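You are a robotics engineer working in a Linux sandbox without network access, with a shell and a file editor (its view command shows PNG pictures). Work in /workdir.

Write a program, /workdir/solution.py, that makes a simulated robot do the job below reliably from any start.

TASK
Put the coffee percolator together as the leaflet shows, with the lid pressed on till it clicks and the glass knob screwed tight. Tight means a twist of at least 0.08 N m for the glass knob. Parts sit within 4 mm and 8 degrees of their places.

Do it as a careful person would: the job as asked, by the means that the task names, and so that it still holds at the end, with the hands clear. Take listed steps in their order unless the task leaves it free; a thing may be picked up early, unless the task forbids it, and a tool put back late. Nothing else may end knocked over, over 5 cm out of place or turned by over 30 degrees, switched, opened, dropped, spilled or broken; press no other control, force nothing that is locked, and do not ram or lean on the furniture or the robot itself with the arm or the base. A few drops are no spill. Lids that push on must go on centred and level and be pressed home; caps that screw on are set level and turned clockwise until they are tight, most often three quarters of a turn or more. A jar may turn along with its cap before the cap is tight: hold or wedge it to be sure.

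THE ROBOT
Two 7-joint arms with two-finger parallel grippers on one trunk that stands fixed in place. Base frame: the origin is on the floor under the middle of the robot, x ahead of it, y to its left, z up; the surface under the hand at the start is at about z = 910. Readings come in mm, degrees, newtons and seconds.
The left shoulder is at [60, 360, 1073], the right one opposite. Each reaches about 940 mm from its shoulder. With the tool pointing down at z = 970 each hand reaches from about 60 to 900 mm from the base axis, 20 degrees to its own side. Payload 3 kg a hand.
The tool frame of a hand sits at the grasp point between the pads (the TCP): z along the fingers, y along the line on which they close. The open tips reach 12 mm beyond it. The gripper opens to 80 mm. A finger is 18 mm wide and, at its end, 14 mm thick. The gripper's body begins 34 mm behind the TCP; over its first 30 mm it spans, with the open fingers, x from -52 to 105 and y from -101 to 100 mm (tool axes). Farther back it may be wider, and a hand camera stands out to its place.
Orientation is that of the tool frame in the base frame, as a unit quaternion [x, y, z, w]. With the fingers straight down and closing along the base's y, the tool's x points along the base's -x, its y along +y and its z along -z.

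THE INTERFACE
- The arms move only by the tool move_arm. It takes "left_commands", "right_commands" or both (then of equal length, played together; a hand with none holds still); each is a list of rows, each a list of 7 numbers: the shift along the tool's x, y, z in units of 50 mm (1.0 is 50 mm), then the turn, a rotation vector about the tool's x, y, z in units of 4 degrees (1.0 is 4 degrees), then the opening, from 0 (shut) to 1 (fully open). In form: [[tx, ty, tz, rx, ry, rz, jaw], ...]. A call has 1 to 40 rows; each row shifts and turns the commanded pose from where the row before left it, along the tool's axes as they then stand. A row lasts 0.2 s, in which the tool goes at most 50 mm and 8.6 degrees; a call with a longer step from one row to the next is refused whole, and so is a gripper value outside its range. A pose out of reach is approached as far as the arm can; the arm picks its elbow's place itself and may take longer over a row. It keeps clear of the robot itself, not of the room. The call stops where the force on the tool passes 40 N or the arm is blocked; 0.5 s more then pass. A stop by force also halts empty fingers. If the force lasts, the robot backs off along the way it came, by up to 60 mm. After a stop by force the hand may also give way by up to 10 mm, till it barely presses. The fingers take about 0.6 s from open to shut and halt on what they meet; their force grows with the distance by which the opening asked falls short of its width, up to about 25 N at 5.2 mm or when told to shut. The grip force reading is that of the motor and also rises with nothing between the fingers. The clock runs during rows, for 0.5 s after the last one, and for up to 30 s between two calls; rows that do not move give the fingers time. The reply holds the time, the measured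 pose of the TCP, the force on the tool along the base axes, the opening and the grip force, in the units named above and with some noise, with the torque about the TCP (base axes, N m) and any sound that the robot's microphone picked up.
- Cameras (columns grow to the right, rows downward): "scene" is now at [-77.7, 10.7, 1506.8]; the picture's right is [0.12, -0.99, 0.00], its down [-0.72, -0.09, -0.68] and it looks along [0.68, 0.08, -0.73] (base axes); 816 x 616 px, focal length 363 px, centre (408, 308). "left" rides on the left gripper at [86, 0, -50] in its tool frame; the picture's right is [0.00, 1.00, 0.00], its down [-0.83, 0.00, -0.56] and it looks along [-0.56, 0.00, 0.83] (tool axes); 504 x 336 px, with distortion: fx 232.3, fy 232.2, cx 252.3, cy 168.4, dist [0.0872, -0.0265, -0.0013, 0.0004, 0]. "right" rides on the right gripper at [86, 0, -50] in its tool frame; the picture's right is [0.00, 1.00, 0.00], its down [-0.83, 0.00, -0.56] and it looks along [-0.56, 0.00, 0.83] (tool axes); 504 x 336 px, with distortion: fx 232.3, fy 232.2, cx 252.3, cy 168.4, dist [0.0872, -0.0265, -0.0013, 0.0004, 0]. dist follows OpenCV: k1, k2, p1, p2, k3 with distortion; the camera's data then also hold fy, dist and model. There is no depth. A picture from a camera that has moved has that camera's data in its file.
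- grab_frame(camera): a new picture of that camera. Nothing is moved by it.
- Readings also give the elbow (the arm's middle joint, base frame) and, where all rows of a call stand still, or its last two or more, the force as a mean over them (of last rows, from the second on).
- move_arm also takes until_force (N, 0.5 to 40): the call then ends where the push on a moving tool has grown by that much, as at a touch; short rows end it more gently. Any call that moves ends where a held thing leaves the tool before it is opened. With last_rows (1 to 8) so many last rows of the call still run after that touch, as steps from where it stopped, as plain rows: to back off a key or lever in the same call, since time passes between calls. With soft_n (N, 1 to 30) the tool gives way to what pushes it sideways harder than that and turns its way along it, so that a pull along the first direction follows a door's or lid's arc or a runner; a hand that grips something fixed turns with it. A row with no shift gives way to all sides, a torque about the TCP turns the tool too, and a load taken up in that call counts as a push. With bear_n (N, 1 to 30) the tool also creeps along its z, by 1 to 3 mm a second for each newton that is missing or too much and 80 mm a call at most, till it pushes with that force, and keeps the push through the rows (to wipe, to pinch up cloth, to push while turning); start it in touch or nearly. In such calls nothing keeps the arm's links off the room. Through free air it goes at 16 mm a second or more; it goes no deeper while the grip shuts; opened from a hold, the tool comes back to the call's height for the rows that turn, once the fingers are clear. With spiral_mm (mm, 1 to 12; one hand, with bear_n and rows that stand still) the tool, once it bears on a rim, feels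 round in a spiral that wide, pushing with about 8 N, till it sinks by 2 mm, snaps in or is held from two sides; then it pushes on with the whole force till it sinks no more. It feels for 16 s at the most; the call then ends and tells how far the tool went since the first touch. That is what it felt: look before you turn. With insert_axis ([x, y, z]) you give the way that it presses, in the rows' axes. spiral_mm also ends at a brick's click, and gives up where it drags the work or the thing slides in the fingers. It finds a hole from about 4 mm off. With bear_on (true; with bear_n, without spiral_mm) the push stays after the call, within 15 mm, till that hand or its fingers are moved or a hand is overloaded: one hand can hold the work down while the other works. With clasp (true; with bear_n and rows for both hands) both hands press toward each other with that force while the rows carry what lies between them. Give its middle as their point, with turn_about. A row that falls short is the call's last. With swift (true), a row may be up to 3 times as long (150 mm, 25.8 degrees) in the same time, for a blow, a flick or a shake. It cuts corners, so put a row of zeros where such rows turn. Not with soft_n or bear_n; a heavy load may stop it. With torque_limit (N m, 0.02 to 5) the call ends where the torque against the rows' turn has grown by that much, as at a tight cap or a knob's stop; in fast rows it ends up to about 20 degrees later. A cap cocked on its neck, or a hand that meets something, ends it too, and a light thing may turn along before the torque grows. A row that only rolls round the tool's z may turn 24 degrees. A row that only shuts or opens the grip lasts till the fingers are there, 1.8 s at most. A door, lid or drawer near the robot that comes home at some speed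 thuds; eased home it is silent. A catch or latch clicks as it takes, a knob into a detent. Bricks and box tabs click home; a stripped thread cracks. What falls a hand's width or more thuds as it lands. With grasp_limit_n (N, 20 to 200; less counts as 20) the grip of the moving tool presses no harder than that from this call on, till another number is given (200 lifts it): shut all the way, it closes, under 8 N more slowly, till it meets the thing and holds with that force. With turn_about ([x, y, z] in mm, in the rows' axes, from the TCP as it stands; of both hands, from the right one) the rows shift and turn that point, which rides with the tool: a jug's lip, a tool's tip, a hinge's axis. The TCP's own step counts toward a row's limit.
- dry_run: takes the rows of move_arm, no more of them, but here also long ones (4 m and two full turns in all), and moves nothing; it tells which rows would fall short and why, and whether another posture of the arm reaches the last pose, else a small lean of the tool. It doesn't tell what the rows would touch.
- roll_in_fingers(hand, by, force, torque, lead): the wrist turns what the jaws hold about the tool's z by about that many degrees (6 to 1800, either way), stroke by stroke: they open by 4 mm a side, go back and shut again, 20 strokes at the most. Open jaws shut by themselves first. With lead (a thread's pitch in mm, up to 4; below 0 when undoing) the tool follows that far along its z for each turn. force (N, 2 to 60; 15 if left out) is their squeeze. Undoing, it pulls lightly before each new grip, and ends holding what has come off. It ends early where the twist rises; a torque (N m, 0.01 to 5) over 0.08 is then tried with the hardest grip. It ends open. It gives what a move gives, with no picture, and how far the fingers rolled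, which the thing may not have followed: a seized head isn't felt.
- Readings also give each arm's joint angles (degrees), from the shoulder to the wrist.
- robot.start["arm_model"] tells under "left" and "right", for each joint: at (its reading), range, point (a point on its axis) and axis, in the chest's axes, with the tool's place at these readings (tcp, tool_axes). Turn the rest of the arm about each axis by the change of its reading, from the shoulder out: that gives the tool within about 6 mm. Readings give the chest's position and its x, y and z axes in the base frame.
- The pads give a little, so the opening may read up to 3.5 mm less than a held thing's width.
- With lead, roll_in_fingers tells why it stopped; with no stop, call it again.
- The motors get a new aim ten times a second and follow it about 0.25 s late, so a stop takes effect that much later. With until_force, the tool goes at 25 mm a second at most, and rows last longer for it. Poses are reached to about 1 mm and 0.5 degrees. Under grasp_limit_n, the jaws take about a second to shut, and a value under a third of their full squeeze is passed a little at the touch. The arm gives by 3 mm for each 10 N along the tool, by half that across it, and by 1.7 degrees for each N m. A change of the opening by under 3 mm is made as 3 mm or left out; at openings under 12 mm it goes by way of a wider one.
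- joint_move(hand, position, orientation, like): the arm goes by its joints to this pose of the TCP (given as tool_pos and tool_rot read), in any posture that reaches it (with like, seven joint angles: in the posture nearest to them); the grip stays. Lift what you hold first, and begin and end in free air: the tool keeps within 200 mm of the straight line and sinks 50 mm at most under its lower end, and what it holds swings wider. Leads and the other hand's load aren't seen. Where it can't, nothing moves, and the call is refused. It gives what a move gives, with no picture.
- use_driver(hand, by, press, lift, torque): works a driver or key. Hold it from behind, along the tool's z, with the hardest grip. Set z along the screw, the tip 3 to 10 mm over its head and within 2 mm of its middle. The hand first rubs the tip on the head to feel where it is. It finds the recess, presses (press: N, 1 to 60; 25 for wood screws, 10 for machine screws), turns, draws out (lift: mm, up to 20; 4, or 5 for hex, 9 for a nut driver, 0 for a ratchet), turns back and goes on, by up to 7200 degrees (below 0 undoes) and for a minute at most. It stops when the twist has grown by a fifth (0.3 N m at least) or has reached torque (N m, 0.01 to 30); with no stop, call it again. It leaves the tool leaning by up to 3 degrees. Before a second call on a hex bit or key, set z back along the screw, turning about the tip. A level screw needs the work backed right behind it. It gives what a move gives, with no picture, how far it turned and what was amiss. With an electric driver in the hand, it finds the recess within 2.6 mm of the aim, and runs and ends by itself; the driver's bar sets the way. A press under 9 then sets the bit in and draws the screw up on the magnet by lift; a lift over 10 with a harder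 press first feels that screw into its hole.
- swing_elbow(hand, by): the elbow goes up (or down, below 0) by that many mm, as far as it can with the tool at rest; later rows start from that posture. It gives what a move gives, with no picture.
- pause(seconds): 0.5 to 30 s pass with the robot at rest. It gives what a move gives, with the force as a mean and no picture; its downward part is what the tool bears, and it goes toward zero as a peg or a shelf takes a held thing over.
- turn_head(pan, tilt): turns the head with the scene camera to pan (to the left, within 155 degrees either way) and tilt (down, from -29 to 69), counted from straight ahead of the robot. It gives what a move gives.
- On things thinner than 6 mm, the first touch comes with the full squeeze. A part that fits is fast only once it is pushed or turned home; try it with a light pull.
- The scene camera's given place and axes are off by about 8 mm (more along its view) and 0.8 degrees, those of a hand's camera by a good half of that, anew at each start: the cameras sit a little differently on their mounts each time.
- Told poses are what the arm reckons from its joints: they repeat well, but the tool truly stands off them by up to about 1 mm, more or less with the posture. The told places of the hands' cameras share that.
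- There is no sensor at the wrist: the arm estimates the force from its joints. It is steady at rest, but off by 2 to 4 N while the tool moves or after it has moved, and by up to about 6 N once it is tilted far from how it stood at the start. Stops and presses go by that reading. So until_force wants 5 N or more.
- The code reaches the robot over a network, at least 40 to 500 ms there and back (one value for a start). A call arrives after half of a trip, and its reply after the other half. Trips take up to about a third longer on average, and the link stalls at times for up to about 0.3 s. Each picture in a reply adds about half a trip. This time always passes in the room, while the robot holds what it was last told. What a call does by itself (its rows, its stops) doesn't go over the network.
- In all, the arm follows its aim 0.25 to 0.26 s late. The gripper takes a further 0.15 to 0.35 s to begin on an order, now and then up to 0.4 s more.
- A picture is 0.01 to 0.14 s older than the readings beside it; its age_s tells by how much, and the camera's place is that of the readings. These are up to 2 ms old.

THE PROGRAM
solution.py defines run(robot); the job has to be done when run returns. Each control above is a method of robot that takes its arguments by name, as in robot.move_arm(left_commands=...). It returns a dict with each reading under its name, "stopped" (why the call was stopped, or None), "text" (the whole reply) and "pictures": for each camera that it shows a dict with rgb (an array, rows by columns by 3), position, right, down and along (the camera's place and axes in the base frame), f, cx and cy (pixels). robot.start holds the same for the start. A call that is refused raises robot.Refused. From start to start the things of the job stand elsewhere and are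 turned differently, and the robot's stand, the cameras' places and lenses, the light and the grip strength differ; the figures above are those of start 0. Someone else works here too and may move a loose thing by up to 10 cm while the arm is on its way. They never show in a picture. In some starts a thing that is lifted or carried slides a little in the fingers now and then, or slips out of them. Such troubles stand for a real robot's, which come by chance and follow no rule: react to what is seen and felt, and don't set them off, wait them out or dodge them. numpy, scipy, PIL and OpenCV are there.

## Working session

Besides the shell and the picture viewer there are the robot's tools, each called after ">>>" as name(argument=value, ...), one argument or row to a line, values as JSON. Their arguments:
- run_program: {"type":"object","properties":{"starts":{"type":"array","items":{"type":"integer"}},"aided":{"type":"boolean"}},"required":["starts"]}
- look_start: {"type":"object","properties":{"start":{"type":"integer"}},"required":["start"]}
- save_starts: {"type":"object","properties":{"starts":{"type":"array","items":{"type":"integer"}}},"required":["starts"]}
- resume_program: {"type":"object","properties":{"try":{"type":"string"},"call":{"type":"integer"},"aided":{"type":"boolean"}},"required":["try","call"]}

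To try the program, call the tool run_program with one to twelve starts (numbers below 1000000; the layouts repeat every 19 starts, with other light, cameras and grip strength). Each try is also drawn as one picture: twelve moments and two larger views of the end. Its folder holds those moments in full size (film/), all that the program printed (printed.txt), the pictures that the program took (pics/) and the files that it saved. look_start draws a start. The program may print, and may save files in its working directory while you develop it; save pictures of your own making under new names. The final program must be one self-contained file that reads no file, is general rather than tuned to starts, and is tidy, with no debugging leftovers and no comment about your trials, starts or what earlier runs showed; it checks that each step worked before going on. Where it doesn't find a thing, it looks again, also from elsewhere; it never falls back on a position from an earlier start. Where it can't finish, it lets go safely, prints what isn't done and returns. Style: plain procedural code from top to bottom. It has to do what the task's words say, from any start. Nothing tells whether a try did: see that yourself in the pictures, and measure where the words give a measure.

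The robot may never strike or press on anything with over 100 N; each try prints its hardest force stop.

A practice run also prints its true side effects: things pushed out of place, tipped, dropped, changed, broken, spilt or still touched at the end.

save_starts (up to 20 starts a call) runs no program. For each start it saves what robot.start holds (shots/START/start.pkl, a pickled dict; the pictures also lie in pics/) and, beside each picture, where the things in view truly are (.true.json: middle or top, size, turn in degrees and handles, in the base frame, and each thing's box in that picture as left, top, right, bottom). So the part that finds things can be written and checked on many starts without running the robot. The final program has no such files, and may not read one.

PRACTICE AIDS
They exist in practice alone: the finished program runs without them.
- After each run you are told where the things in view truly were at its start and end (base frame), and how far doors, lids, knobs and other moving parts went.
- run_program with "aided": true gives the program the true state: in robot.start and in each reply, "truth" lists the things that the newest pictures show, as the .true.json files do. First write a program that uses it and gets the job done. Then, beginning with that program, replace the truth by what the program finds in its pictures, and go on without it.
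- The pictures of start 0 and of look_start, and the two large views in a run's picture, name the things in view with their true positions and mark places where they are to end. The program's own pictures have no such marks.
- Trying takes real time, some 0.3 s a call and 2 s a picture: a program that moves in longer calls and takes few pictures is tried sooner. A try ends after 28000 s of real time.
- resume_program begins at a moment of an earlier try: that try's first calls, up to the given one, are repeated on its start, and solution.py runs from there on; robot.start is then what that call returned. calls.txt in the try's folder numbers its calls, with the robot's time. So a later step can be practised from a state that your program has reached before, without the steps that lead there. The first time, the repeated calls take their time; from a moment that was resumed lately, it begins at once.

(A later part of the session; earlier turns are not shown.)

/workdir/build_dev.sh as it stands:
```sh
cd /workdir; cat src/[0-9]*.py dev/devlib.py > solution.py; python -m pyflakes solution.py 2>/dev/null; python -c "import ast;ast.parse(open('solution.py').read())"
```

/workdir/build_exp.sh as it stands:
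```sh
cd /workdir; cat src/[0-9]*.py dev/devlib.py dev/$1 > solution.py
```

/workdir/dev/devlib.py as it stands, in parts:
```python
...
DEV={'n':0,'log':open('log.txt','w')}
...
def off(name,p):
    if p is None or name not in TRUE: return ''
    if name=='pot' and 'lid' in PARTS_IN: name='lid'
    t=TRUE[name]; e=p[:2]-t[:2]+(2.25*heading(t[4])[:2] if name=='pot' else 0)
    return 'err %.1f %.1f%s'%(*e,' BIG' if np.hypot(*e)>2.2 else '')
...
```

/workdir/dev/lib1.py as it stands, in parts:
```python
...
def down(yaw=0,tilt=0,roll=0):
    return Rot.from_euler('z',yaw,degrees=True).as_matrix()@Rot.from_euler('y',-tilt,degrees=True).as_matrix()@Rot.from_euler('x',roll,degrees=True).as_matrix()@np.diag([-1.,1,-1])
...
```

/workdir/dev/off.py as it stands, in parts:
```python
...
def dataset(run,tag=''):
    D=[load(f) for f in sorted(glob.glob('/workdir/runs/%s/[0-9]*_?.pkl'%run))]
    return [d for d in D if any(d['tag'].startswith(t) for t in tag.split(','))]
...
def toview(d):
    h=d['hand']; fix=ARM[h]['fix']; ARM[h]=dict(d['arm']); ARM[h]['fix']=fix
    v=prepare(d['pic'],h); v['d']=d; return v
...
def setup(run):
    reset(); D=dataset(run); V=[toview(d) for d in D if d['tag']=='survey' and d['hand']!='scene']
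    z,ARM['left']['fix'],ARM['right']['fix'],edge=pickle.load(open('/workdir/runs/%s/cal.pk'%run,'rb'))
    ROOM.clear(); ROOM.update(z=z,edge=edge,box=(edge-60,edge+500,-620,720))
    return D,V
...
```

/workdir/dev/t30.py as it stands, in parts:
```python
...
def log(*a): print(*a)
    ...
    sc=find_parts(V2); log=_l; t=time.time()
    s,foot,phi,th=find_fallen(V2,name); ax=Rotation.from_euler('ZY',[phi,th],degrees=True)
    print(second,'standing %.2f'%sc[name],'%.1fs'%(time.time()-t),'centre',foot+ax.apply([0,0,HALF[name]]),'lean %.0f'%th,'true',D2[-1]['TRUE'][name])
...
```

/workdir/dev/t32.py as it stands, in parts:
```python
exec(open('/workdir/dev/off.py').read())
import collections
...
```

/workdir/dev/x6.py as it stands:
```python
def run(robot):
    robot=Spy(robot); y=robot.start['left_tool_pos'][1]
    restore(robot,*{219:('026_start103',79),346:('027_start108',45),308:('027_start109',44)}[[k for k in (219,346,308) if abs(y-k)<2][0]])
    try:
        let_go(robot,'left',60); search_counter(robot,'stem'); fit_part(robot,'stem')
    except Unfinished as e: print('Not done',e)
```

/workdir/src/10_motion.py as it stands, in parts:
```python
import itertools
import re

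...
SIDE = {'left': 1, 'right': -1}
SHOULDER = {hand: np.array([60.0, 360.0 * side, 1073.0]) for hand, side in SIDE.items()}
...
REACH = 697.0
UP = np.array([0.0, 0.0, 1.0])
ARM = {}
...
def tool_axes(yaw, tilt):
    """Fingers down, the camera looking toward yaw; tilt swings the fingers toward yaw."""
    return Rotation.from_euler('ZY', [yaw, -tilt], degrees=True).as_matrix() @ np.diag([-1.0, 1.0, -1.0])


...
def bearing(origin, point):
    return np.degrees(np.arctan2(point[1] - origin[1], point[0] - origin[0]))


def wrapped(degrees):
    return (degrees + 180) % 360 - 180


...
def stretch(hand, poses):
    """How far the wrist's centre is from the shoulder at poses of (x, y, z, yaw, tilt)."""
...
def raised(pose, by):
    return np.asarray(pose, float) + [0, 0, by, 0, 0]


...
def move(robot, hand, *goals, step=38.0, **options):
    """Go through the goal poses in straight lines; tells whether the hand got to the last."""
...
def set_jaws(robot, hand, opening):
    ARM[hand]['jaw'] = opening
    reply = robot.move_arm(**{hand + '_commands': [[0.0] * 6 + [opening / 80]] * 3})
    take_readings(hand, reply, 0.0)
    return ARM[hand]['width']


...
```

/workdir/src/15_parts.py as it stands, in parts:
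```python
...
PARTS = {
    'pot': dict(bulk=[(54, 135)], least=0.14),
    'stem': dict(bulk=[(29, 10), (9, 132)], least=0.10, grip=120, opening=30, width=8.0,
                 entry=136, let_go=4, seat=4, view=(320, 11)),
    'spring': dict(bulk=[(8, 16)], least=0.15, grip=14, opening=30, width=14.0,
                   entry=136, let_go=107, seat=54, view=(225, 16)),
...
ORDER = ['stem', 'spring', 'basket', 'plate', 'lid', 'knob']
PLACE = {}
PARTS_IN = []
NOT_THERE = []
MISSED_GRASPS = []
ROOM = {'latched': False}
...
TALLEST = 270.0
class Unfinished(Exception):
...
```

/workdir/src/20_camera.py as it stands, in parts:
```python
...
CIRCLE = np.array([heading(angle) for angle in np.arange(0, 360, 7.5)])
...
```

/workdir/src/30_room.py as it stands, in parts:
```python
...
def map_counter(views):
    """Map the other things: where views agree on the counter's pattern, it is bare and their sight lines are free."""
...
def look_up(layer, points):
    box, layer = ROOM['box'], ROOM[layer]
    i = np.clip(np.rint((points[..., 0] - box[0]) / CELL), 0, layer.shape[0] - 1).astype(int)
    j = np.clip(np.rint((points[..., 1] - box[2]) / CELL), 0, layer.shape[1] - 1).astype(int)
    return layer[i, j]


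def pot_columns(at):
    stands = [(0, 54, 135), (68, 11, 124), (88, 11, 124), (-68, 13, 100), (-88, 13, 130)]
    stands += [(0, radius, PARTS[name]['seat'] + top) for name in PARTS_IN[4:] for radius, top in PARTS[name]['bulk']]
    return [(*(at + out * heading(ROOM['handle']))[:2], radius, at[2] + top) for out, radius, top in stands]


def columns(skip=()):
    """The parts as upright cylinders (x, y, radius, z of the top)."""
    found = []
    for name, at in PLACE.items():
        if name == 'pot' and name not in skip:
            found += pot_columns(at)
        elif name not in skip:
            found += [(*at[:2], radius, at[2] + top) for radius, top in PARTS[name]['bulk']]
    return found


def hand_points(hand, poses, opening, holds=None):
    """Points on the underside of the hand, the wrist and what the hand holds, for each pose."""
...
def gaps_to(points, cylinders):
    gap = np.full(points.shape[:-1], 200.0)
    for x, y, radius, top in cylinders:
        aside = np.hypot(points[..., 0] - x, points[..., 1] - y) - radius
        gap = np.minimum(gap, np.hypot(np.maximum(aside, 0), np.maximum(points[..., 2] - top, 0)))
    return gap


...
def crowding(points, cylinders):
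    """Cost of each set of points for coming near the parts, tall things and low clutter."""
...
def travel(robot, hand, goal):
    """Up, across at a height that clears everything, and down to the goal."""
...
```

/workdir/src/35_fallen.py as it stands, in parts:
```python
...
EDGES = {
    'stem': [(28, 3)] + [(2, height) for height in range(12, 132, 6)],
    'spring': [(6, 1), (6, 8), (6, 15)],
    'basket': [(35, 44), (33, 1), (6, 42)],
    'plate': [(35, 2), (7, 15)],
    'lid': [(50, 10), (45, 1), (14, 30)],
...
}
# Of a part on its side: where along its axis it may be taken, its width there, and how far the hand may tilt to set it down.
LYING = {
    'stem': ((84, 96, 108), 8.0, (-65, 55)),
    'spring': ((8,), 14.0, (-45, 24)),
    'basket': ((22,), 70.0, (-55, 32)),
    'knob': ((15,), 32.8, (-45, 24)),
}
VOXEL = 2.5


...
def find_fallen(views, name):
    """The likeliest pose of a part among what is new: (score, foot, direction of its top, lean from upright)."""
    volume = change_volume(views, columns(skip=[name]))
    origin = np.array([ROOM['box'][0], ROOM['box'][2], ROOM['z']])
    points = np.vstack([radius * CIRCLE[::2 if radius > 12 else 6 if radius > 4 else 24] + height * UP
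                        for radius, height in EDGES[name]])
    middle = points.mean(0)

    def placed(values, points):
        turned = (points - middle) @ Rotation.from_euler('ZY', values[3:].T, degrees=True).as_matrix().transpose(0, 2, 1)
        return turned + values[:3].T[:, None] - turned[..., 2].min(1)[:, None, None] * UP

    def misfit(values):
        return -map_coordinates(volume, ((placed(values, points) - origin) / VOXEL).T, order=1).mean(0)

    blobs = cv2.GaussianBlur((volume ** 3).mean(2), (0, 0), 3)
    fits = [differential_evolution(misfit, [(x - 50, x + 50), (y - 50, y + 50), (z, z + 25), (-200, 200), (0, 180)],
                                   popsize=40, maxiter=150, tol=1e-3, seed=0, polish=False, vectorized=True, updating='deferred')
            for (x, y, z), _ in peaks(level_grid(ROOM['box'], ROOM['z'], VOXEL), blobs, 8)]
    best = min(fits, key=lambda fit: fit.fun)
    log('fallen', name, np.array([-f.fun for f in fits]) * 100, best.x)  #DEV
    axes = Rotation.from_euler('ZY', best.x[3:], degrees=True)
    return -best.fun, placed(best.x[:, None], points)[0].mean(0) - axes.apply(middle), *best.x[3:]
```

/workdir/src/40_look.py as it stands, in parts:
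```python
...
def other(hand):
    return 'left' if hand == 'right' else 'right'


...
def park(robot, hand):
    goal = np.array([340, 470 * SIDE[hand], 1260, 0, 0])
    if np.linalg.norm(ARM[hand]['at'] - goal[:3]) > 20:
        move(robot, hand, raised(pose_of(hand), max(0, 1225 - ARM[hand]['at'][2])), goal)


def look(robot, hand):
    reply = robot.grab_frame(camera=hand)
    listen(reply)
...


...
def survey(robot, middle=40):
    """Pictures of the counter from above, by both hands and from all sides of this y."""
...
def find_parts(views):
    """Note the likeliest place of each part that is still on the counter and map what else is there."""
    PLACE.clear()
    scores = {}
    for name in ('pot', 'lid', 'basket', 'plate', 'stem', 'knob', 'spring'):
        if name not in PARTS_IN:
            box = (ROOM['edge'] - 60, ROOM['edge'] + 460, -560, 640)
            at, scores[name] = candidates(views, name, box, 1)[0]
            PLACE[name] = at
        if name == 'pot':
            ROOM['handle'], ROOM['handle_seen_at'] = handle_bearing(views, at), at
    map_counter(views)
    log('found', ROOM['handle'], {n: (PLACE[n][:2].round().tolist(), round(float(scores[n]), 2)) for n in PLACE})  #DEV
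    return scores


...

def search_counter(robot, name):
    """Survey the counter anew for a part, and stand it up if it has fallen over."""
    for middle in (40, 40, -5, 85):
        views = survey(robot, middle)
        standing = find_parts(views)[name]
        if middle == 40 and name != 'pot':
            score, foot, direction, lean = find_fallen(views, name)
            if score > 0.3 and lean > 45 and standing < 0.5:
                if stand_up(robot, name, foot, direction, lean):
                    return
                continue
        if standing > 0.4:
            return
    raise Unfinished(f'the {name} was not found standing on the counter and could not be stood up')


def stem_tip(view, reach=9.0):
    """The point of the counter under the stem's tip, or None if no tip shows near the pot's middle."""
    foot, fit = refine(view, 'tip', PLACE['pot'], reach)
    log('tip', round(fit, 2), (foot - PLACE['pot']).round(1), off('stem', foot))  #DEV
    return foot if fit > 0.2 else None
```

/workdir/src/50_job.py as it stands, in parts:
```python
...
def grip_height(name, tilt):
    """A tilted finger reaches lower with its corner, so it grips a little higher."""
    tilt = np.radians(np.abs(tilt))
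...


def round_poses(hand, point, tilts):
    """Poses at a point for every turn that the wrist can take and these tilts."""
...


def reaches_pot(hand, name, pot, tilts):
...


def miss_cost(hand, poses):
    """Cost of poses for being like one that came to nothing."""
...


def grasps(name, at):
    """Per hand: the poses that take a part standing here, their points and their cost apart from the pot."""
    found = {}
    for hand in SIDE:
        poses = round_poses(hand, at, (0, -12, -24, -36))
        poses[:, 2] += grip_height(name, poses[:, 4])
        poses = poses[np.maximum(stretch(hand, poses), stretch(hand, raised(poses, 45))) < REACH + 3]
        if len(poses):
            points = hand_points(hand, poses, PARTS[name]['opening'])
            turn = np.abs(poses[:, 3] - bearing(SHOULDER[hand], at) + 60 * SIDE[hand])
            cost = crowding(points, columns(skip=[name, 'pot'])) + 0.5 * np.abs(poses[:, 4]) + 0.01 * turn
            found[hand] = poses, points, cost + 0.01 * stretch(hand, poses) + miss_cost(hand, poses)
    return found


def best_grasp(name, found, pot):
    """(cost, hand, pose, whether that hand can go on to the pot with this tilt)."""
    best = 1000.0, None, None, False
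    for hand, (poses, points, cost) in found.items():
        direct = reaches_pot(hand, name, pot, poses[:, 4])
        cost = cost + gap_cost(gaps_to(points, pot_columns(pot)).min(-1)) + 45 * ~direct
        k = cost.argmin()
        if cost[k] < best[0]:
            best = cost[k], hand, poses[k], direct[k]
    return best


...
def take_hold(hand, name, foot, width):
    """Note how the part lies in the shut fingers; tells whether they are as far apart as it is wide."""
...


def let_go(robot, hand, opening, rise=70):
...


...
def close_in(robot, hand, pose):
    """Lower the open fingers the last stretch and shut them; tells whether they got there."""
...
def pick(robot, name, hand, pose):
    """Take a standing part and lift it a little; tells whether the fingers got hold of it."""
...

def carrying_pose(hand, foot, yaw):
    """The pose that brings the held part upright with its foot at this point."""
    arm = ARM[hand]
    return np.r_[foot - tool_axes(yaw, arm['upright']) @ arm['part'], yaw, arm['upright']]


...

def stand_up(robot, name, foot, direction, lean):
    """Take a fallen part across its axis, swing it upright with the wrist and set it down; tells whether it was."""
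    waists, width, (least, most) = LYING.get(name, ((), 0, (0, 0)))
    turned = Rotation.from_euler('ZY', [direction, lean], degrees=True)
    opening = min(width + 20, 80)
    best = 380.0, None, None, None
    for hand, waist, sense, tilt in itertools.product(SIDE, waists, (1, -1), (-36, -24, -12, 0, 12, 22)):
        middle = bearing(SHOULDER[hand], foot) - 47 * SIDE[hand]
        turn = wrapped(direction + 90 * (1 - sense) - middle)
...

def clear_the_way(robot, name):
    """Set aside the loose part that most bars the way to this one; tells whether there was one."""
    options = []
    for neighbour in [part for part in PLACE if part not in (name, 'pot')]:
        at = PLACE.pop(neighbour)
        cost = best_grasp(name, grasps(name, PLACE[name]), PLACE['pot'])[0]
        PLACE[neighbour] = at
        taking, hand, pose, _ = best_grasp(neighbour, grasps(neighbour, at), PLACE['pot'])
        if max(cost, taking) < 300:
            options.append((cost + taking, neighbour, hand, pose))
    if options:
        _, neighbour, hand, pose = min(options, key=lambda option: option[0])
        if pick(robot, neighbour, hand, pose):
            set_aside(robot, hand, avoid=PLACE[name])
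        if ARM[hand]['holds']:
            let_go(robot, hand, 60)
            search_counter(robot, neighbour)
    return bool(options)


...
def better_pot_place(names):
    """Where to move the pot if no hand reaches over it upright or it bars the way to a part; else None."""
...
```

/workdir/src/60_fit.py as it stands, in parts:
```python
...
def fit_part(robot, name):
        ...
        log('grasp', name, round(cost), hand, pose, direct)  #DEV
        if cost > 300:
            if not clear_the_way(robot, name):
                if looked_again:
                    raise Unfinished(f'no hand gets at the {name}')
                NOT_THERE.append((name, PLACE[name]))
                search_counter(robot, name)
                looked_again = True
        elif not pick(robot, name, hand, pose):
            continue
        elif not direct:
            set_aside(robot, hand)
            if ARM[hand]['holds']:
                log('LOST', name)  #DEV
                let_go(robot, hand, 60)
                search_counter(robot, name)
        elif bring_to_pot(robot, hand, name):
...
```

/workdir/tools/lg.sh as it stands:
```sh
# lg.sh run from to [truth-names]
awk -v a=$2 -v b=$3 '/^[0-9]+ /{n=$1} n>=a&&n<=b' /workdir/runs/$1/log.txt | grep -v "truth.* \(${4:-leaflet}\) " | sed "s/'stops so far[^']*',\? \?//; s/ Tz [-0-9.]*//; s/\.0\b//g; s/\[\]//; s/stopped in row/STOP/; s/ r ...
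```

View /workdir/dev/out.png

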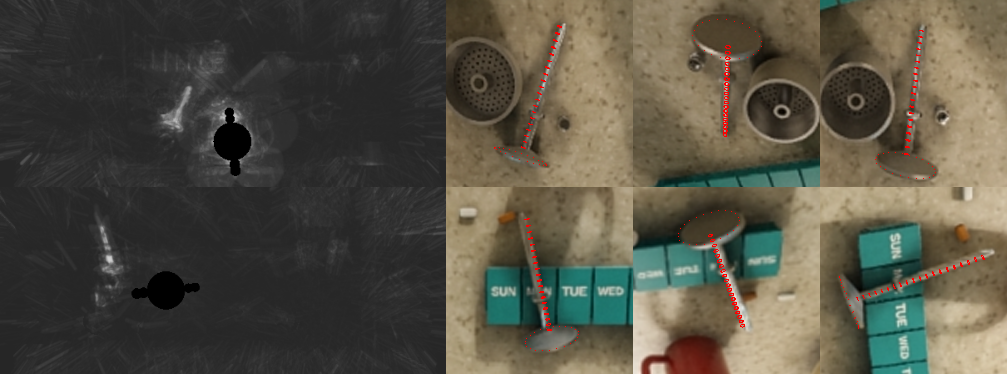

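```bash
cd /workdir && cp -r src dev/src_bak1 && python - <<'EOF'
def sub(p,old,new):
    s=open(p).read(); assert old in s,(p,old); open(p,'w').write(s.replace(old,new))
def cut(p,a,b,new=''):
    s=open(p).read(); i=s.index(a); j=s.index(b,i); open(p,'w').write(s[:i]+new+s[j:])
sub('src/15_parts.py',"PLACE = {}\n","PLACE = {}\nFALLEN = {}\n")
sub('src/30_room.py',"""        elif name not in skip:
            found += [(*at[:2], radius""","""        elif name in FALLEN and name not in skip:
            found += [(x, y, radius + 2, z + radius + 2) for radius, height in EDGES[name]
                      for x, y, z in [at + height * FALLEN[name][:, 2]]]
        elif name not in skip:
            found += [(*at[:2], radius""")
cut('src/35_fallen.py',"# Of a part on its side","VOXEL =",'''# Of a part on its side: where along its axis it may be taken, its width there,
# and between which tilts the hand may set it down.
LYING = {
    'stem': ((72, 84, 96, 108, 118), 8.0, (-65, 55)),
    'spring': ((8,), 14.0, (-45, 24)),
    'basket': ((22,), 70.0, (-55, 32)),
    'knob': ((15,), 32.8, (-45, 24)),
}
''')
sub('src/35_fallen.py','(score, foot, direction of its top, lean from upright)','(score, foot, axes)')
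sub('src/35_fallen.py',"- axes.apply(middle), *best.x[3:]","- axes.apply(middle), axes.as_matrix()")
cut('src/40_look.py',"def search_counter","def stem_tip",'''def search_counter(robot, name):
    """Survey the counter anew for a part, which may have fallen over."""
    for middle in (40, 40, -5, 85):
        views = survey(robot, middle)
        standing = find_parts(views)[name]
        if middle == 40 and name in LYING:
            score, foot, axes = find_fallen(views, name)
            if score > 0.33 and axes[2, 2] < 0.7 and standing < 0.5:
                PLACE[name], FALLEN[name] = foot, axes
                map_counter(views)
                return
        if standing > 0.4:
            return
    raise Unfinished(f'the {name} was not found in a pose that the hands can take it from')


''')
sub('src/40_look.py',"    PLACE.clear()\n    scores","    PLACE.clear()\n    FALLEN.clear()\n    scores")
cut('src/50_job.py',"def grasps(name, at):","def best_grasp",'''def standing_grasps(hand, name, at):
    """Poses that take a standing part from above, and what each costs by itself."""
    poses = round_poses(hand, at, (0, -12, -24, -36))
    poses[:, 2] += grip_height(name, poses[:, 4])
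    return poses, 0.5 * np.abs(poses[:, 4])


def righting_tilt(name, poses):
    """For grasps across a fallen part: the tilt at which the hand sets it down, and how far it then still leans."""
    axis = FALLEN[name][:, 2]
    sense = np.sign(np.cos(np.radians(poses[..., 3] - bearing((0, 0), axis))))
    upright = poses[..., 4] + sense * np.degrees(np.arccos(axis[2]))
    tilt = np.clip(upright, *LYING[name][2])
    return tilt, np.abs(upright - tilt)


def lying_grasps(hand, name, at):
    """Poses that take a fallen part across its axis, and what each costs by itself."""
    axis = FALLEN[name][:, 2]
    middle = bearing(SHOULDER[hand], at) - 47 * SIDE[hand]
    turns = [wrapped(bearing((0, 0), axis) + flip - middle) for flip in (0, 180)]
    poses = np.array([[*(at + waist * axis + 4 * UP), middle + turn, tilt] for waist in LYING[name][0]
                      for turn in turns if abs(turn) < 150 for tilt in range(-44, 30, 8)])
    points = hand_points(hand, poses, LYING[name][1] + 20)
    short = np.maximum(ROOM['z'] + 2 - points[:, :16, 2].min(1), 0)
    poses[:, 2] += short
    grounded = points[:, 16:, 2].min(1) + short < ROOM['z'] + 5
    return poses, 0.1 * righting_tilt(name, poses)[1] ** 2 + 4 * short ** 2 + 1000 * grounded


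def grasps(name, at):
    """Per hand: the poses that take a part from here, their points and their cost apart from the pot."""
    found = {}
    for hand in SIDE:
        poses, cost = (lying_grasps if name in FALLEN else standing_grasps)(hand, name, at)
        reached = np.maximum(stretch(hand, poses), stretch(hand, raised(poses, 45))) < REACH + 3
        if reached.any():
            poses, cost = poses[reached], cost[reached]
            points = hand_points(hand, poses, PARTS[name]['opening'])
            turn = np.abs(poses[:, 3] - bearing(SHOULDER[hand], at) + 60 * SIDE[hand])
            cost = cost + crowding(points, columns(skip=[name, 'pot'])) + 0.01 * turn
            found[hand] = poses, points, cost + 0.01 * stretch(hand, poses) + miss_cost(hand, poses)
    return found


''')
sub('src/50_job.py',"direct = reaches_pot(hand, name, pot, poses[:, 4])\n","direct = reaches_pot(hand, name, pot, poses[:, 4]) & (name not in FALLEN)\n")
cut('src/50_job.py',"def stand_up(","def clear_the_way")
sub('src/50_job.py','''def carrying_pose(hand''','''def pick_fallen(robot, name, hand, pose):
    """Take a fallen part and note the tilt that rights it; tells whether the fingers got hold of it."""
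    arm, width = ARM[hand], LYING[name][1]
    opening = min(width + 20, 80)
    park(robot, other(hand))
    set_jaws(robot, hand, opening)
    there = travel(robot, hand, raised(pose, 90))
    look(robot, hand)  #DEV
    if not (there and close_in(robot, hand, pose) and take_hold(hand, name, PLACE[name], width)):
        MISSED_GRASPS.append((hand, pose))
        let_go(robot, hand, opening)
        search_counter(robot, name)
        return False
    tilt = righting_tilt(name, pose)[0]
    body = np.vstack([radius * CIRCLE + height * UP for radius, height in EDGES[name]]) @ FALLEN.pop(name).T
    body = (PLACE[name] + body - arm['at']) @ arm['axes'] @ tool_axes(0, tilt).T
    lowest = min(body[:, 2].min() - 1, hand_points(hand, [0, 0, 1000, 0, tilt], opening)[0, :, 2].min() - 1005)
    arm.update(upright=tilt, part=np.r_[body[:len(CIRCLE), :2].mean(0), lowest] @ tool_axes(0, tilt))
    log('righting', tilt, lowest, body[:, 2].min())  #DEV
    move(robot, hand, raised(pose, 40), step=10.0)
    return True


def carrying_pose(hand''')
sub('src/60_fit.py',"elif not pick(robot, name, hand, pose):","elif not (pick_fallen if name in FALLEN else pick)(robot, name, hand, pose):")
sub('src/10_motion.py',"import itertools\n","")
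sub('dev/t30.py',"s,foot,phi,th=find_fallen(V2,name); ax=Rotation.from_euler('ZY',[phi,th],degrees=True)","s,foot,A=find_fallen(V2,name); ax=Rotation.from_matrix(A); th=np.degrees(np.arccos(A[2,2]))\n    PLACE[name],FALLEN[name]=foot,A; map_counter(V2); g=best_grasp(name,grasps(name,foot),PLACE['pot']); print(g,g[2] is not None and righting_tilt(name,g[2])); FALLEN.clear()")
EOF
grep -n "itertools" src/*; python dev/t30.py 026_start103,029_start103,stem 027_start108,028_start108,stem
```

```text
fallen stem [51.32 31.24 51.32 28.89 51.32 51.32 51.32 51.32] [744.06 183.43 912.66 -23.6   98.8 ]
(np.float64(475.38742065868445), 'left', array([ 790.93,  162.95,  930.1 , -203.6 ,    4.  ]), np.False_) (np.float64(-65.0), np.float64(29.80313306878911))
029_start103 standing 0.26 4.7s centre [763.76 174.82 930.69] lean 99 true [761.0, 174.0, 926.0, 101, 64.0]
fallen stem [42.2  42.21 42.21 42.2  42.2  42.2  34.97 42.21] [741.06 387.85 910.93  13.89  79.94]
(np.float64(76.10348801136111), 'left', array([ 767.58,  394.41,  954.55, -166.11,   12.  ]), np.False_) (np.float64(-65.0), np.float64(2.9432545847788703))
028_start108 standing 0.34 6.0s centre [761.85 392.99 949.5 ] lean 80 true [762.0, 396.0, 950.0, 80, -41.0]
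```

```bash
cd /workdir && cat > dev/t33.py <<'EOF'
exec(open('/workdir/dev/off.py').read())
first,second,name=sys.argv[1].split(',')
D,V=setup(first); V=V[:14]; PARTS_IN[:]=[]; find_parts(V); ROOM['first']=V
D2=dataset(second,'survey')[-14:]; V2=[toview(d) for d in D2]; PARTS_IN[:]=D2[0]['IN']
find_parts(V2); s,foot,A=find_fallen(V2,name); PLACE[name],FALLEN[name]=foot,A; map_counter(V2)
for hand in SIDE:
    poses,own=lying_grasps(hand,name,foot)
    pts=hand_points(hand,poses,30)
    above=pts[...,2]-ROOM['z']
    g=gaps_to(pts,columns(skip=[name,'pot'])); gp=gaps_to(pts,pot_columns(PLACE['pot']))
    tall=np.hypot(look_up('to_tall',pts),np.maximum(above-TALLEST,0)); sunk=np.maximum(look_up('low',pts)-above,0)
    st=np.maximum(stretch(hand,poses),stretch(hand,raised(poses,45)))
    for k in range(len(poses)):
        if st[k]<REACH+15 and own[k]<200: print(hand,poses[k].round(),'own %.0f st %.0f gap %.0f(%d) pot %.0f(%d) tall %.0f sunk %.0f %.0f'%(own[k],st[k],g[k].min(),g[k].argmin(),gp[k].min(),gp[k].argmin(),tall[k].min(),sunk[k].max(),sunk[k].sum()))
print(better_pot_place(ORDER[ORDER.index(name):]))
EOF
python dev/t33.py 026_start103,029_start103,stem | cut -c1-150
```

```text
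left [769. 172. 934. -24. -12.] own 101 st 701 gap 0(1) pot 28(16) tall 72 sunk 0 0
left [769. 172. 934. -24.  -4.] own 158 st 671 gap 0(1) pot 29(16) tall 68 sunk 0 0
left [ 769.  172.  934. -204.   -4.] own 143 st 640 gap 0(5) pot 29(28) tall 68 sunk 14 14
left [ 769.  172.  934. -204.    4.] own 89 st 671 gap 0(5) pot 29(54) tall 68 sunk 32 55
left [ 769.  172.  934. -204.   12.] own 48 st 701 gap 0(5) pot 28(54) tall 72 sunk 49 91
left [780. 168. 932. -24.  -4.] own 158 st 682 gap 0(9) pot 28(16) tall 72 sunk 0 0
left [ 780.  168.  932. -204.   -4.] own 143 st 652 gap 0(5) pot 28(54) tall 72 sunk 19 32
left [ 780.  168.  932. -204.    4.] own 89 st 682 gap 0(5) pot 28(54) tall 72 sunk 35 90
left [791. 163. 930. -24.  -4.] own 158 st 693 gap 2(10) pot 29(29) tall 80 sunk 7 7
left [ 791.  163.  930. -204.   -4.] own 143 st 663 gap 1(6) pot 30(54) tall 76 sunk 27 64
left [ 791.  163.  930. -204.    4.] own 89 st 693 gap 2(6) pot 29(41) tall 80 sunk 41 122
left [802. 158. 928. -24.  -4.] own 158 st 704 gap 9(11) pot 28(29) tall 84 sunk 29 53
left [ 802.  158.  928. -204.   -4.] own 143 st 674 gap 5(7) pot 28(41) tall 80 sunk 35 106
left [ 802.  158.  928. -204.    4.] own 89 st 704 gap 9(7) pot 28(41) tall 84 sunk 46 185
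left [ 811.  154.  927. -204.   -4.] own 143 st 684 gap 4(18) pot 28(41) tall 84 sunk 37 165
None
```

```bash
cd /workdir && sh build_exp.sh x6.py
```

```text
(no output)
```

>>> resume_program(
  try="026_start103",
  call=79,
  aided=true,
)

```text
start 103: the program ran to its end; ended at 411 s after 80 calls; force stops 0; side effects: none; picture: runs/034_start103/film.png
truly, at the start (base frame, mm): percolator pot middle [754.0, 47.0, 977.0], turned 6.0 degrees; pump stem middle [658.0, 221.0, 976.0], turned 76.0 degrees; basket spring middle [732.0, 154.0, 918.0], turned -173.0 degrees; coffee basket middle [778.0, 229.0, 933.0], turned -81.0 degrees; spreader plate middle [779.0, -101.0, 918.0], turned 15.0 degrees; percolator lid middle [767.0, -266.0, 925.0], turned 62.0 degrees; glass knob middle [658.0, -243.0, 925.0], turned 78.0 degrees
truly, at the end (base frame, mm): percolator pot middle [662.0, 22.0, 977.0], turned 6.0 degrees; pump stem middle [661.0, 21.0, 980.0], turned 73.0 degrees; basket spring middle [732.0, 154.0, 918.0], turned -173.0 degrees; coffee basket middle [628.0, -129.0, 933.0], turned -74.0 degrees; spreader plate middle [779.0, -101.0, 918.0], turned 15.0 degrees; percolator lid middle [767.0, -266.0, 925.0], turned 62.0 degrees; glass knob middle [658.0, -243.0, 925.0], turned 78.0 degrees; saturday lid of the morning pill organizer middle [895.0, 62.0, 936.0], turned to -0.0 degrees (shut 0.0, open 110.0); friday lid of the morning pill organizer middle [895.0, 98.0, 936.0], turned to -0.0 degrees (shut 0.0, open 110.0); thursday lid of the morning pill organizer middle [895.0, 134.0, 936.0], turned to -0.0 degrees (shut 0.0, open 110.0); wednesday lid of the morning pill organizer middle [895.0, 170.0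, 936.0], turned to -0.0 degrees (shut 0.0, open 110.0); probe thermometer middle [890.0, -175.0, 920.0], turned -90.0 degrees; morning pill organizer middle [900.0, 170.0, 922.0], turned -90.0 degrees; tuesday lid of the morning pill organizer middle [895.0, 206.0, 936.0], turned to -0.0 degrees (shut 0.0, open 110.0); monday lid of the morning pill organizer middle [895.0, 242.0, 936.0], turned to -0.0 degrees (shut 0.0, open 110.0); sunday lid of the morning pill organizer middle [895.0, 278.0, 936.0], turned to -0.0 degrees (shut 0.0, open 110.0)
truly, parts that move: tuesday lid of the morning pill organizer turns from 0 (shut) to 110 (open) degrees: -0 at the start, -0 to -0 on the way, -0 at the end; monday lid of the morning pill organizer turns from 0 (shut) to 110 (open) degrees: -0 at the start, -0 to -0 on the way, -0 at the end; wednesday lid of the morning pill organizer turns from 0 (shut) to 110 (open) degrees: -0 at the start, -0 to -0 on the way, -0 at the end; sunday lid of the morning pill organizer turns from 0 (shut) to 110 (open) degrees: -0 at the start, -0 to -0 on the way, -0 at the end; thursday lid of the morning pill organizer turns from 0 (shut) to 110 (open) degrees: -0 at the start, -0 to -0 on the way, -0 at the end; friday lid of the morning pill organizer turns from 0 (shut) to 110 (open) degrees: -0 at the start, -0 to -0 on the way, -0 at the end; saturday lid of the morning pill organizer turns from 0 (shut) to 110 (open) degrees: -0 at the start, -0 to -0 on the way, -0 at the end; mixer head turns from 0 (shut) to 50 (open) degrees: -0 at the start, -0 to -0 on the way, -0 at the end
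```

>>> resume_program(
  try="027_start108",
  call=45,
  aided=true,
)

```text
start 108: the program ran to its end; ended at 319 s after 66 calls; force stops 0; side effects: none; picture: runs/035_start108/film.png
truly, at the start (base frame, mm): percolator pot middle [637.0, 219.0, 977.0], turned -84.0 degrees; pump stem middle [661.0, 385.0, 976.0], turned 28.0 degrees; basket spring middle [531.0, 295.0, 918.0], turned -144.0 degrees; coffee basket middle [544.0, 430.0, 933.0], turned -124.0 degrees; spreader plate middle [573.0, 2.0, 918.0], turned 177.0 degrees; percolator lid middle [552.0, -124.0, 925.0], turned -43.0 degrees; glass knob middle [517.0, 81.0, 925.0], turned 20.0 degrees; tuesday lid of the morning pill organizer middle [745.0, 356.0, 936.0], turned to -0.0 degrees (shut 0.0, open 110.0); wednesday lid of the morning pill organizer middle [745.0, 320.0, 936.0], turned to -0.0 degrees (shut 0.0, open 110.0); monday lid of the morning pill organizer middle [745.0, 392.0, 936.0], turned to -0.0 degrees (shut 0.0, open 110.0); thursday lid of the morning pill organizer middle [745.0, 284.0, 936.0], turned to -0.0 degrees (shut 0.0, open 110.0); sunday lid of the morning pill organizer middle [745.0, 428.0, 936.0], turned to -0.0 degrees (shut 0.0, open 110.0); friday lid of the morning pill organizer middle [745.0, 248.0, 936.0], turned to -0.0 degrees (shut 0.0, open 110.0); morning pill organizer middle [750.0, 320.0, 922.0], turned -90.0 degrees; saturday lid of the morning pill organizer middle [745.0, 212.0, 936.0], turned to -0.0 degrees (shut 0.0, open 110.0); thermometer button middle [740.0, 64.0, 933.0], slid to -0.0 (shut 0.0, open 4.0)
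truly, at the end (base frame, mm): percolator pot middle [637.0, 219.0, 977.0], turned -84.0 degrees; pump stem middle [638.0, 222.0, 980.0], turned -57.0 degrees; basket spring middle [531.0, 295.0, 918.0], turned -144.0 degrees; coffee basket middle [544.0, 430.0, 933.0], turned -124.0 degrees; spreader plate middle [573.0, 2.0, 918.0], turned 177.0 degrees; percolator lid middle [552.0, -124.0, 925.0], turned -43.0 degrees; glass knob middle [517.0, 81.0, 925.0], turned 20.0 degrees; wednesday lid of the morning pill organizer middle [745.0, 320.0, 936.0], turned to -0.0 degrees (shut 0.0, open 110.0); tuesday lid of the morning pill organizer middle [745.0, 356.0, 936.0], turned to -0.0 degrees (shut 0.0, open 110.0); morning pill organizer middle [750.0, 320.0, 922.0], turned -90.0 degrees; thermometer button middle [740.0, 64.0, 933.0], slid to -0.0 (shut 0.0, open 4.0); monday lid of the morning pill organizer middle [745.0, 392.0, 936.0], turned to -0.0 degrees (shut 0.0, open 110.0); probe thermometer middle [740.0, -25.0, 920.0], turned -90.0 degrees; sunday lid of the morning pill organizer middle [745.0, 428.0, 936.0], turned to -0.0 degrees (shut 0.0, open 110.0); milk pitcher middle [916.0, 148.0, 980.0], turned -140.0 degrees; mug middle [911.0, 344.0, 958.0], turned -120.0 degrees
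truly, parts that move: tuesday lid of the morning pill organizer turns from 0 (shut) to 110 (open) degrees: -0 at the start, -0 to -0 on the way, -0 at the end; wednesday lid of the morning pill organizer turns from 0 (shut) to 110 (open) degrees: -0 at the start, -0 to -0 on the way, -0 at the end; monday lid of the morning pill organizer turns from 0 (shut) to 110 (open) degrees: -0 at the start, -0 to -0 on the way, -0 at the end; thursday lid of the morning pill organizer turns from 0 (shut) to 110 (open) degrees: -0 at the start, -0 to -0 on the way, -0 at the end; sunday lid of the morning pill organizer turns from 0 (shut) to 110 (open) degrees: -0 at the start, -0 to -0 on the way, -0 at the end; friday lid of the morning pill organizer turns from 0 (shut) to 110 (open) degrees: -0 at the start, -0 to -0 on the way, -0 at the end; saturday lid of the morning pill organizer turns from 0 (shut) to 110 (open) degrees: -0 at the start, -0 to -0 on the way, -0 at the end; thermometer button slides from 0 (shut) to 4 (open) mm: -0 at the start, -0 to -0 on the way, -0 at the end
```

```bash
cd /workdir && for r in 034_start103 035_start108; do echo == $r; W=170 sh tools/lg.sh $r 36 90 'leaflet\|pot' | grep -v "shot\|^spot\|^room" | cut -c1-130 | head -48; done
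```

```text
== 034_start103
36 l [340.4, 470.4, 1259.5] y0 t-0.2 F [-0.9, -0.2, -0.5] w 24.8 t 311.7  
37 l [778.8, 228.8, 1099.9] y50 t-0.2 F [-0.7, -0.3, -0.2] w 24.8 t 316.5  
39 l [778.2, 229, 1004.9] y50 t-0.2 F [-1, 0.4, 0.3] w 24.8 t 318.8  
41 l [778.6, 229, 980] y50 t0.2 F [-0.7, -0.2, 0.7] w 24.8 t 320.2  
42 l [779.1, 228.9, 950.5] y50 t0.2 F [-1.2, -0.7, 1.3] w 24.8 t 322.1 {'until_force': 8} 
43 l [779.2, 228.9, 950.6] y50 t0.2 F [-1.6, -1, 1.6] w 14.5 t 323.7  
44 l [779.1, 229, 975.4] y50 t0.2 F [-0.8, -0.3, 0] w 14.3 t 325.1  
aside basket 14 [ 628.  -130.   909.5] [ 628.  -130.   950.6   49.2    0.1]
45 l [627.5, -129.7, 976] y49 t0.2 F [-0.4, 0.1, -0.3] w 14.1 t 329.8  
46 l [627.9, -129.9, 950.7] y49 t0.2 F [-2, -0.7, 4.4] w 14.1 t 332.5 {'until_force': 6} 
47 l [627.8, -130, 949.8] y49 t0.1 F [-2.2, -0.7, 4.5] w 30.8 t 338.5  
48 l [627.8, -129.8, 1019.4] y49 t0.1 F [-0.1, 1.3, -0.2] w 30.9 t 340.1  
grasp stem 152 left [ 790.9  163.   930.2 -203.5    4. ] False
49 l [627.7, -129.7, 1018.9] y49 t0.1 F [0, 1.3, 0.1] w 27.9 t 342.8  
50 l [771, 151.6, 1079.2] y-191 t4.1 F [-0.3, -0.2, 1] w 27.9 t 351.4  
51 l [791.2, 163.3, 1019] y-203 t4.3 F [-0.5, -0.1, 1] w 27.9 t 352.9  
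   truth 052_l basket [628, -129, 933, 0, -74] [910, 955]
53 l [790.6, 163.1, 959.1] y-203 t3.8 F [-0.8, 1.5, 0.1] w 27.9 t 354.3  
54 l [791, 162.9, 929.8] y-203 t3.7 F [-1.8, 1.7, 1.1] w 27.9 t 356.2 {'until_force': 8} 
55 l [790.9, 162.8, 929.9] y-203 t3.7 F [-1.9, 1.7, 1.1] w 6.8 t 358  
righting -65 -96.89346767429389 -95.89346767429389
56 l [791.3, 162.5, 969.7] y-204 t4.3 F [-1, 0.3, -0.2] w 6.8 t 359.8  
aside stem 11 [621.  245.  909.5] [ 629.9  287.4 1006.4 -101.6  -65. ]
57 l [629.8, 286.9, 1031.9] y-102 t-64.9 F [-2.2, 1.4, -2.4] w 6.8 t 365.6  
58 l [629.9, 287.5, 1010.9] y-102 t-64.9 F [-3.6, -0.7, -1.4] w 6.8 t 368.1 {'until_force': 6} ["STOP 10 (left hand): the force on
59 l [629.9, 287.4, 1011] y-102 t-64.9 F [-3.6, -0.8, -1.2] w 31.8 t 369.7  
60 l [629.5, 287.5, 1080.9] y-102 t-64.9 F [-2.6, -0.6, -1.6] w 31.8 t 371.3  
grasp stem 6 left [ 621.   245.  1029.5  -71.6    0. ] True
61 l [629.5, 287.4, 1080.7] y-102 t-65 F [-2.5, -0.8, -1.7] w 28.7 t 373.2  
62 l [620.3, 244.8, 1179.8] y-72 t-0.1 F [-0.7, 0.1, 0.8] w 28.7 t 377.2  
   truth 063_l stem [619, 240, 976, 0, 179] [910, 1042]
64 l [619.8, 238.4, 1084.9] y-72 t-0.2 F [0.3, -0.2, 1.3] w 28.7 t 379.2  
66 l [619.6, 239, 1059.3] y-72 t-0.2 F [-1.5, 0.2, 0.2] w 28.7 t 380.4  
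67 l [620.2, 239, 1028.8] y-72 t0.3 F [-0.1, 0.4, 1.3] w 28.7 t 382.4 {'until_force': 8} 
68 l [620.1, 239, 1028.9] y-72 t0.3 F [-0.1, 0.3, 1.2] w 8 t 384  
69 l [620.1, 239.2, 1054.3] y-72 t0.3 F [-1, 0.7, -0.3] w 8 t 385.3  
70 l [619.2, 20.2, 1229.3] y-179 t-0.1 F [-0.8, -0.3, 1.2] w 8 t 390.7  
   truth 071_l stem [620, 21, 1177, 0, 72] [1110, 1243]
72 l [660.2, 20.1, 1173.5] y-179 t-0.1 F [-2, 0.5, 0.1] w 8 t 392.8  
   truth 073_l stem [661, 21, 1120, 0, 72] [1054, 1187]
74 l [660.7, 19.5, 1075.8] y-179 t-0.1 F [-1.1, 0.3, -0.1] w 8 t 401.5 {'until_force': 6} 
75 l [660.1, 20, 1032.9] y-179 t-0 F [-1.3, -0.1, 4.6] w 8 t 405.9 {'until_force': 6} 
depth stem 0
   truth 076_l stem [661, 21, 980, 0, 73] [914, 1046]
77 l [660.1, 20.1, 1032.9] y-179 t-0.1 F [-1, -0.6, 1] w 29.9 t 408  
78 l [660.4, 19.8, 1076.6] y-179 t-0.1 F [-1.2, -0.8, 0.2] w 29.9 t 409.4  
79 l [635, 19.7, 1143.2] y-179 t-0.1 F [-1.3, 0.4, -0.2] w 29.9 t 411  
tip 0.58 [ 0.9 -0.6  0. ] err 0 -0.9
== 035_start108
36 l [339.7, 470.5, 1259.8] y-0 t-0.1 F [0.8, 0.5, 0] w 28.1 t 247.9  
37 l [767.6, 394.1, 1044] y-166 t12.2 F [0.1, 0.3, 0] w 28.1 t 255.4  
39 l [767.6, 394.4, 984.1] y-166 t12.2 F [0.3, 1.4, -0.8] w 28.1 t 257.1  
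40 l [766.9, 394.6, 954.1] y-166 t12.1 F [0.1, 1.7, 0.1] w 28.1 t 259.3 {'until_force': 8} 
41 l [766.9, 394.4, 954.1] y-166 t12.2 F [0.1, 1.4, 0.3] w 7.2 t 261  
righting -65 -72.0833652013584 -71.0833652013584
42 l [766.8, 394.4, 994.7] y-166 t12 F [-0.8, 1.2, -1.2] w 7.2 t 262.9  
aside stem 13 [500.  365.  910.8] [ 500.2  365.6  982.8 -119.3  -65. ]
43 l [499.8, 365.3, 1007.7] y-120 t-65.1 F [-0.5, -0.3, -1.7] w 7.3 t 268.4  
44 l [500.3, 365.1, 982.9] y-120 t-65.1 F [-0.3, -0.9, -2.1] w 7.2 t 271.2 {'until_force': 6} ["STOP 10 (left hand): the force on 
45 l [500.3, 365.1, 982.9] y-119 t-65.1 F [-0.3, -0.8, -2.1] w 32.2 t 272.9  
46 l [499.6, 365.3, 1053.3] y-120 t-65.1 F [-0.2, -0.5, -1.7] w 32.2 t 274.6  
grasp stem 4 left [ 500.   365.  1030.8  -59.3    0. ] True
47 l [499.6, 365.3, 1053.1] y-119 t-65.1 F [-0.2, -0.4, -1.8] w 29.2 t 276.9  
48 l [499.9, 365, 1181] y-59 t-0.1 F [0.3, 1.7, 0.1] w 29.2 t 281.6  
   truth 049_l stem [500, 365, 976, 0, 48] [910, 1042]
50 l [500.5, 365, 1085.7] y-59 t-0.1 F [0.2, -0.4, -0.1] w 29.2 t 284.1  
52 l [500, 365.6, 1061.7] y-59 t-0.1 F [0.2, 1.7, -0.2] w 29.2 t 285.6  
53 l [500.3, 365.2, 1030.7] y-59 t-0.1 F [0.5, 0.7, 0] w 29.2 t 288 {'until_force': 8} 
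54 l [500.3, 365.2, 1030.8] y-59 t-0.1 F [0.6, 0.7, 0.1] w 7.9 t 289.7  
55 l [500.3, 365, 1055.7] y-59 t-0.1 F [0.3, 0.2, -1.4] w 7.9 t 291.3  
56 l [598.7, 210.4, 1230.7] y-163 t-0 F [-0.3, 0.9, -1.4] w 7.9 t 296.9  
   truth 057_l stem [598, 210, 1176, 0, -56] [1110, 1242]
58 l [638, 222.1, 1175.1] y-163 t-0 F [0.6, 0.8, -0.9] w 7.9 t 299.3  
   truth 059_l stem [638, 222, 1120, 0, -56] [1054, 1186]
60 l [638, 221.4, 1077.6] y-163 t-0 F [1.4, 0.2, 0.9] w 7.9 t 308.4 {'until_force': 6} 
61 l [638.5, 221.3, 1034.9] y-163 t-0 F [-0.6, 1, 3.5] w 7.9 t 312.9 {'until_force': 6} 
depth stem 0.1
   truth 062_l stem [638, 221, 980, 0, -57] [914, 1046]
63 l [638.5, 221.2, 1034.9] y-163 t-0 F [0.6, 0.5, -1.2] w 29.8 t 315.4  
64 l [638.5, 221.4, 1077.9] y-163 t-0.1 F [0.2, 0.4, -1] w 29.8 t 317  
65 l [613.6, 214, 1144.9] y-163 t-0.1 F [-0.9, 0.4, 0.1] w 29.8 t 318.7  
   truth 066_l stem [638, 222, 980, 0, -57] [914, 1046]
tip 0.53 [1.  0.5 0. ] err 0.2 -0.2
```

```bash
cd /workdir && sh build_dev.sh
```

```text
(no output)
```

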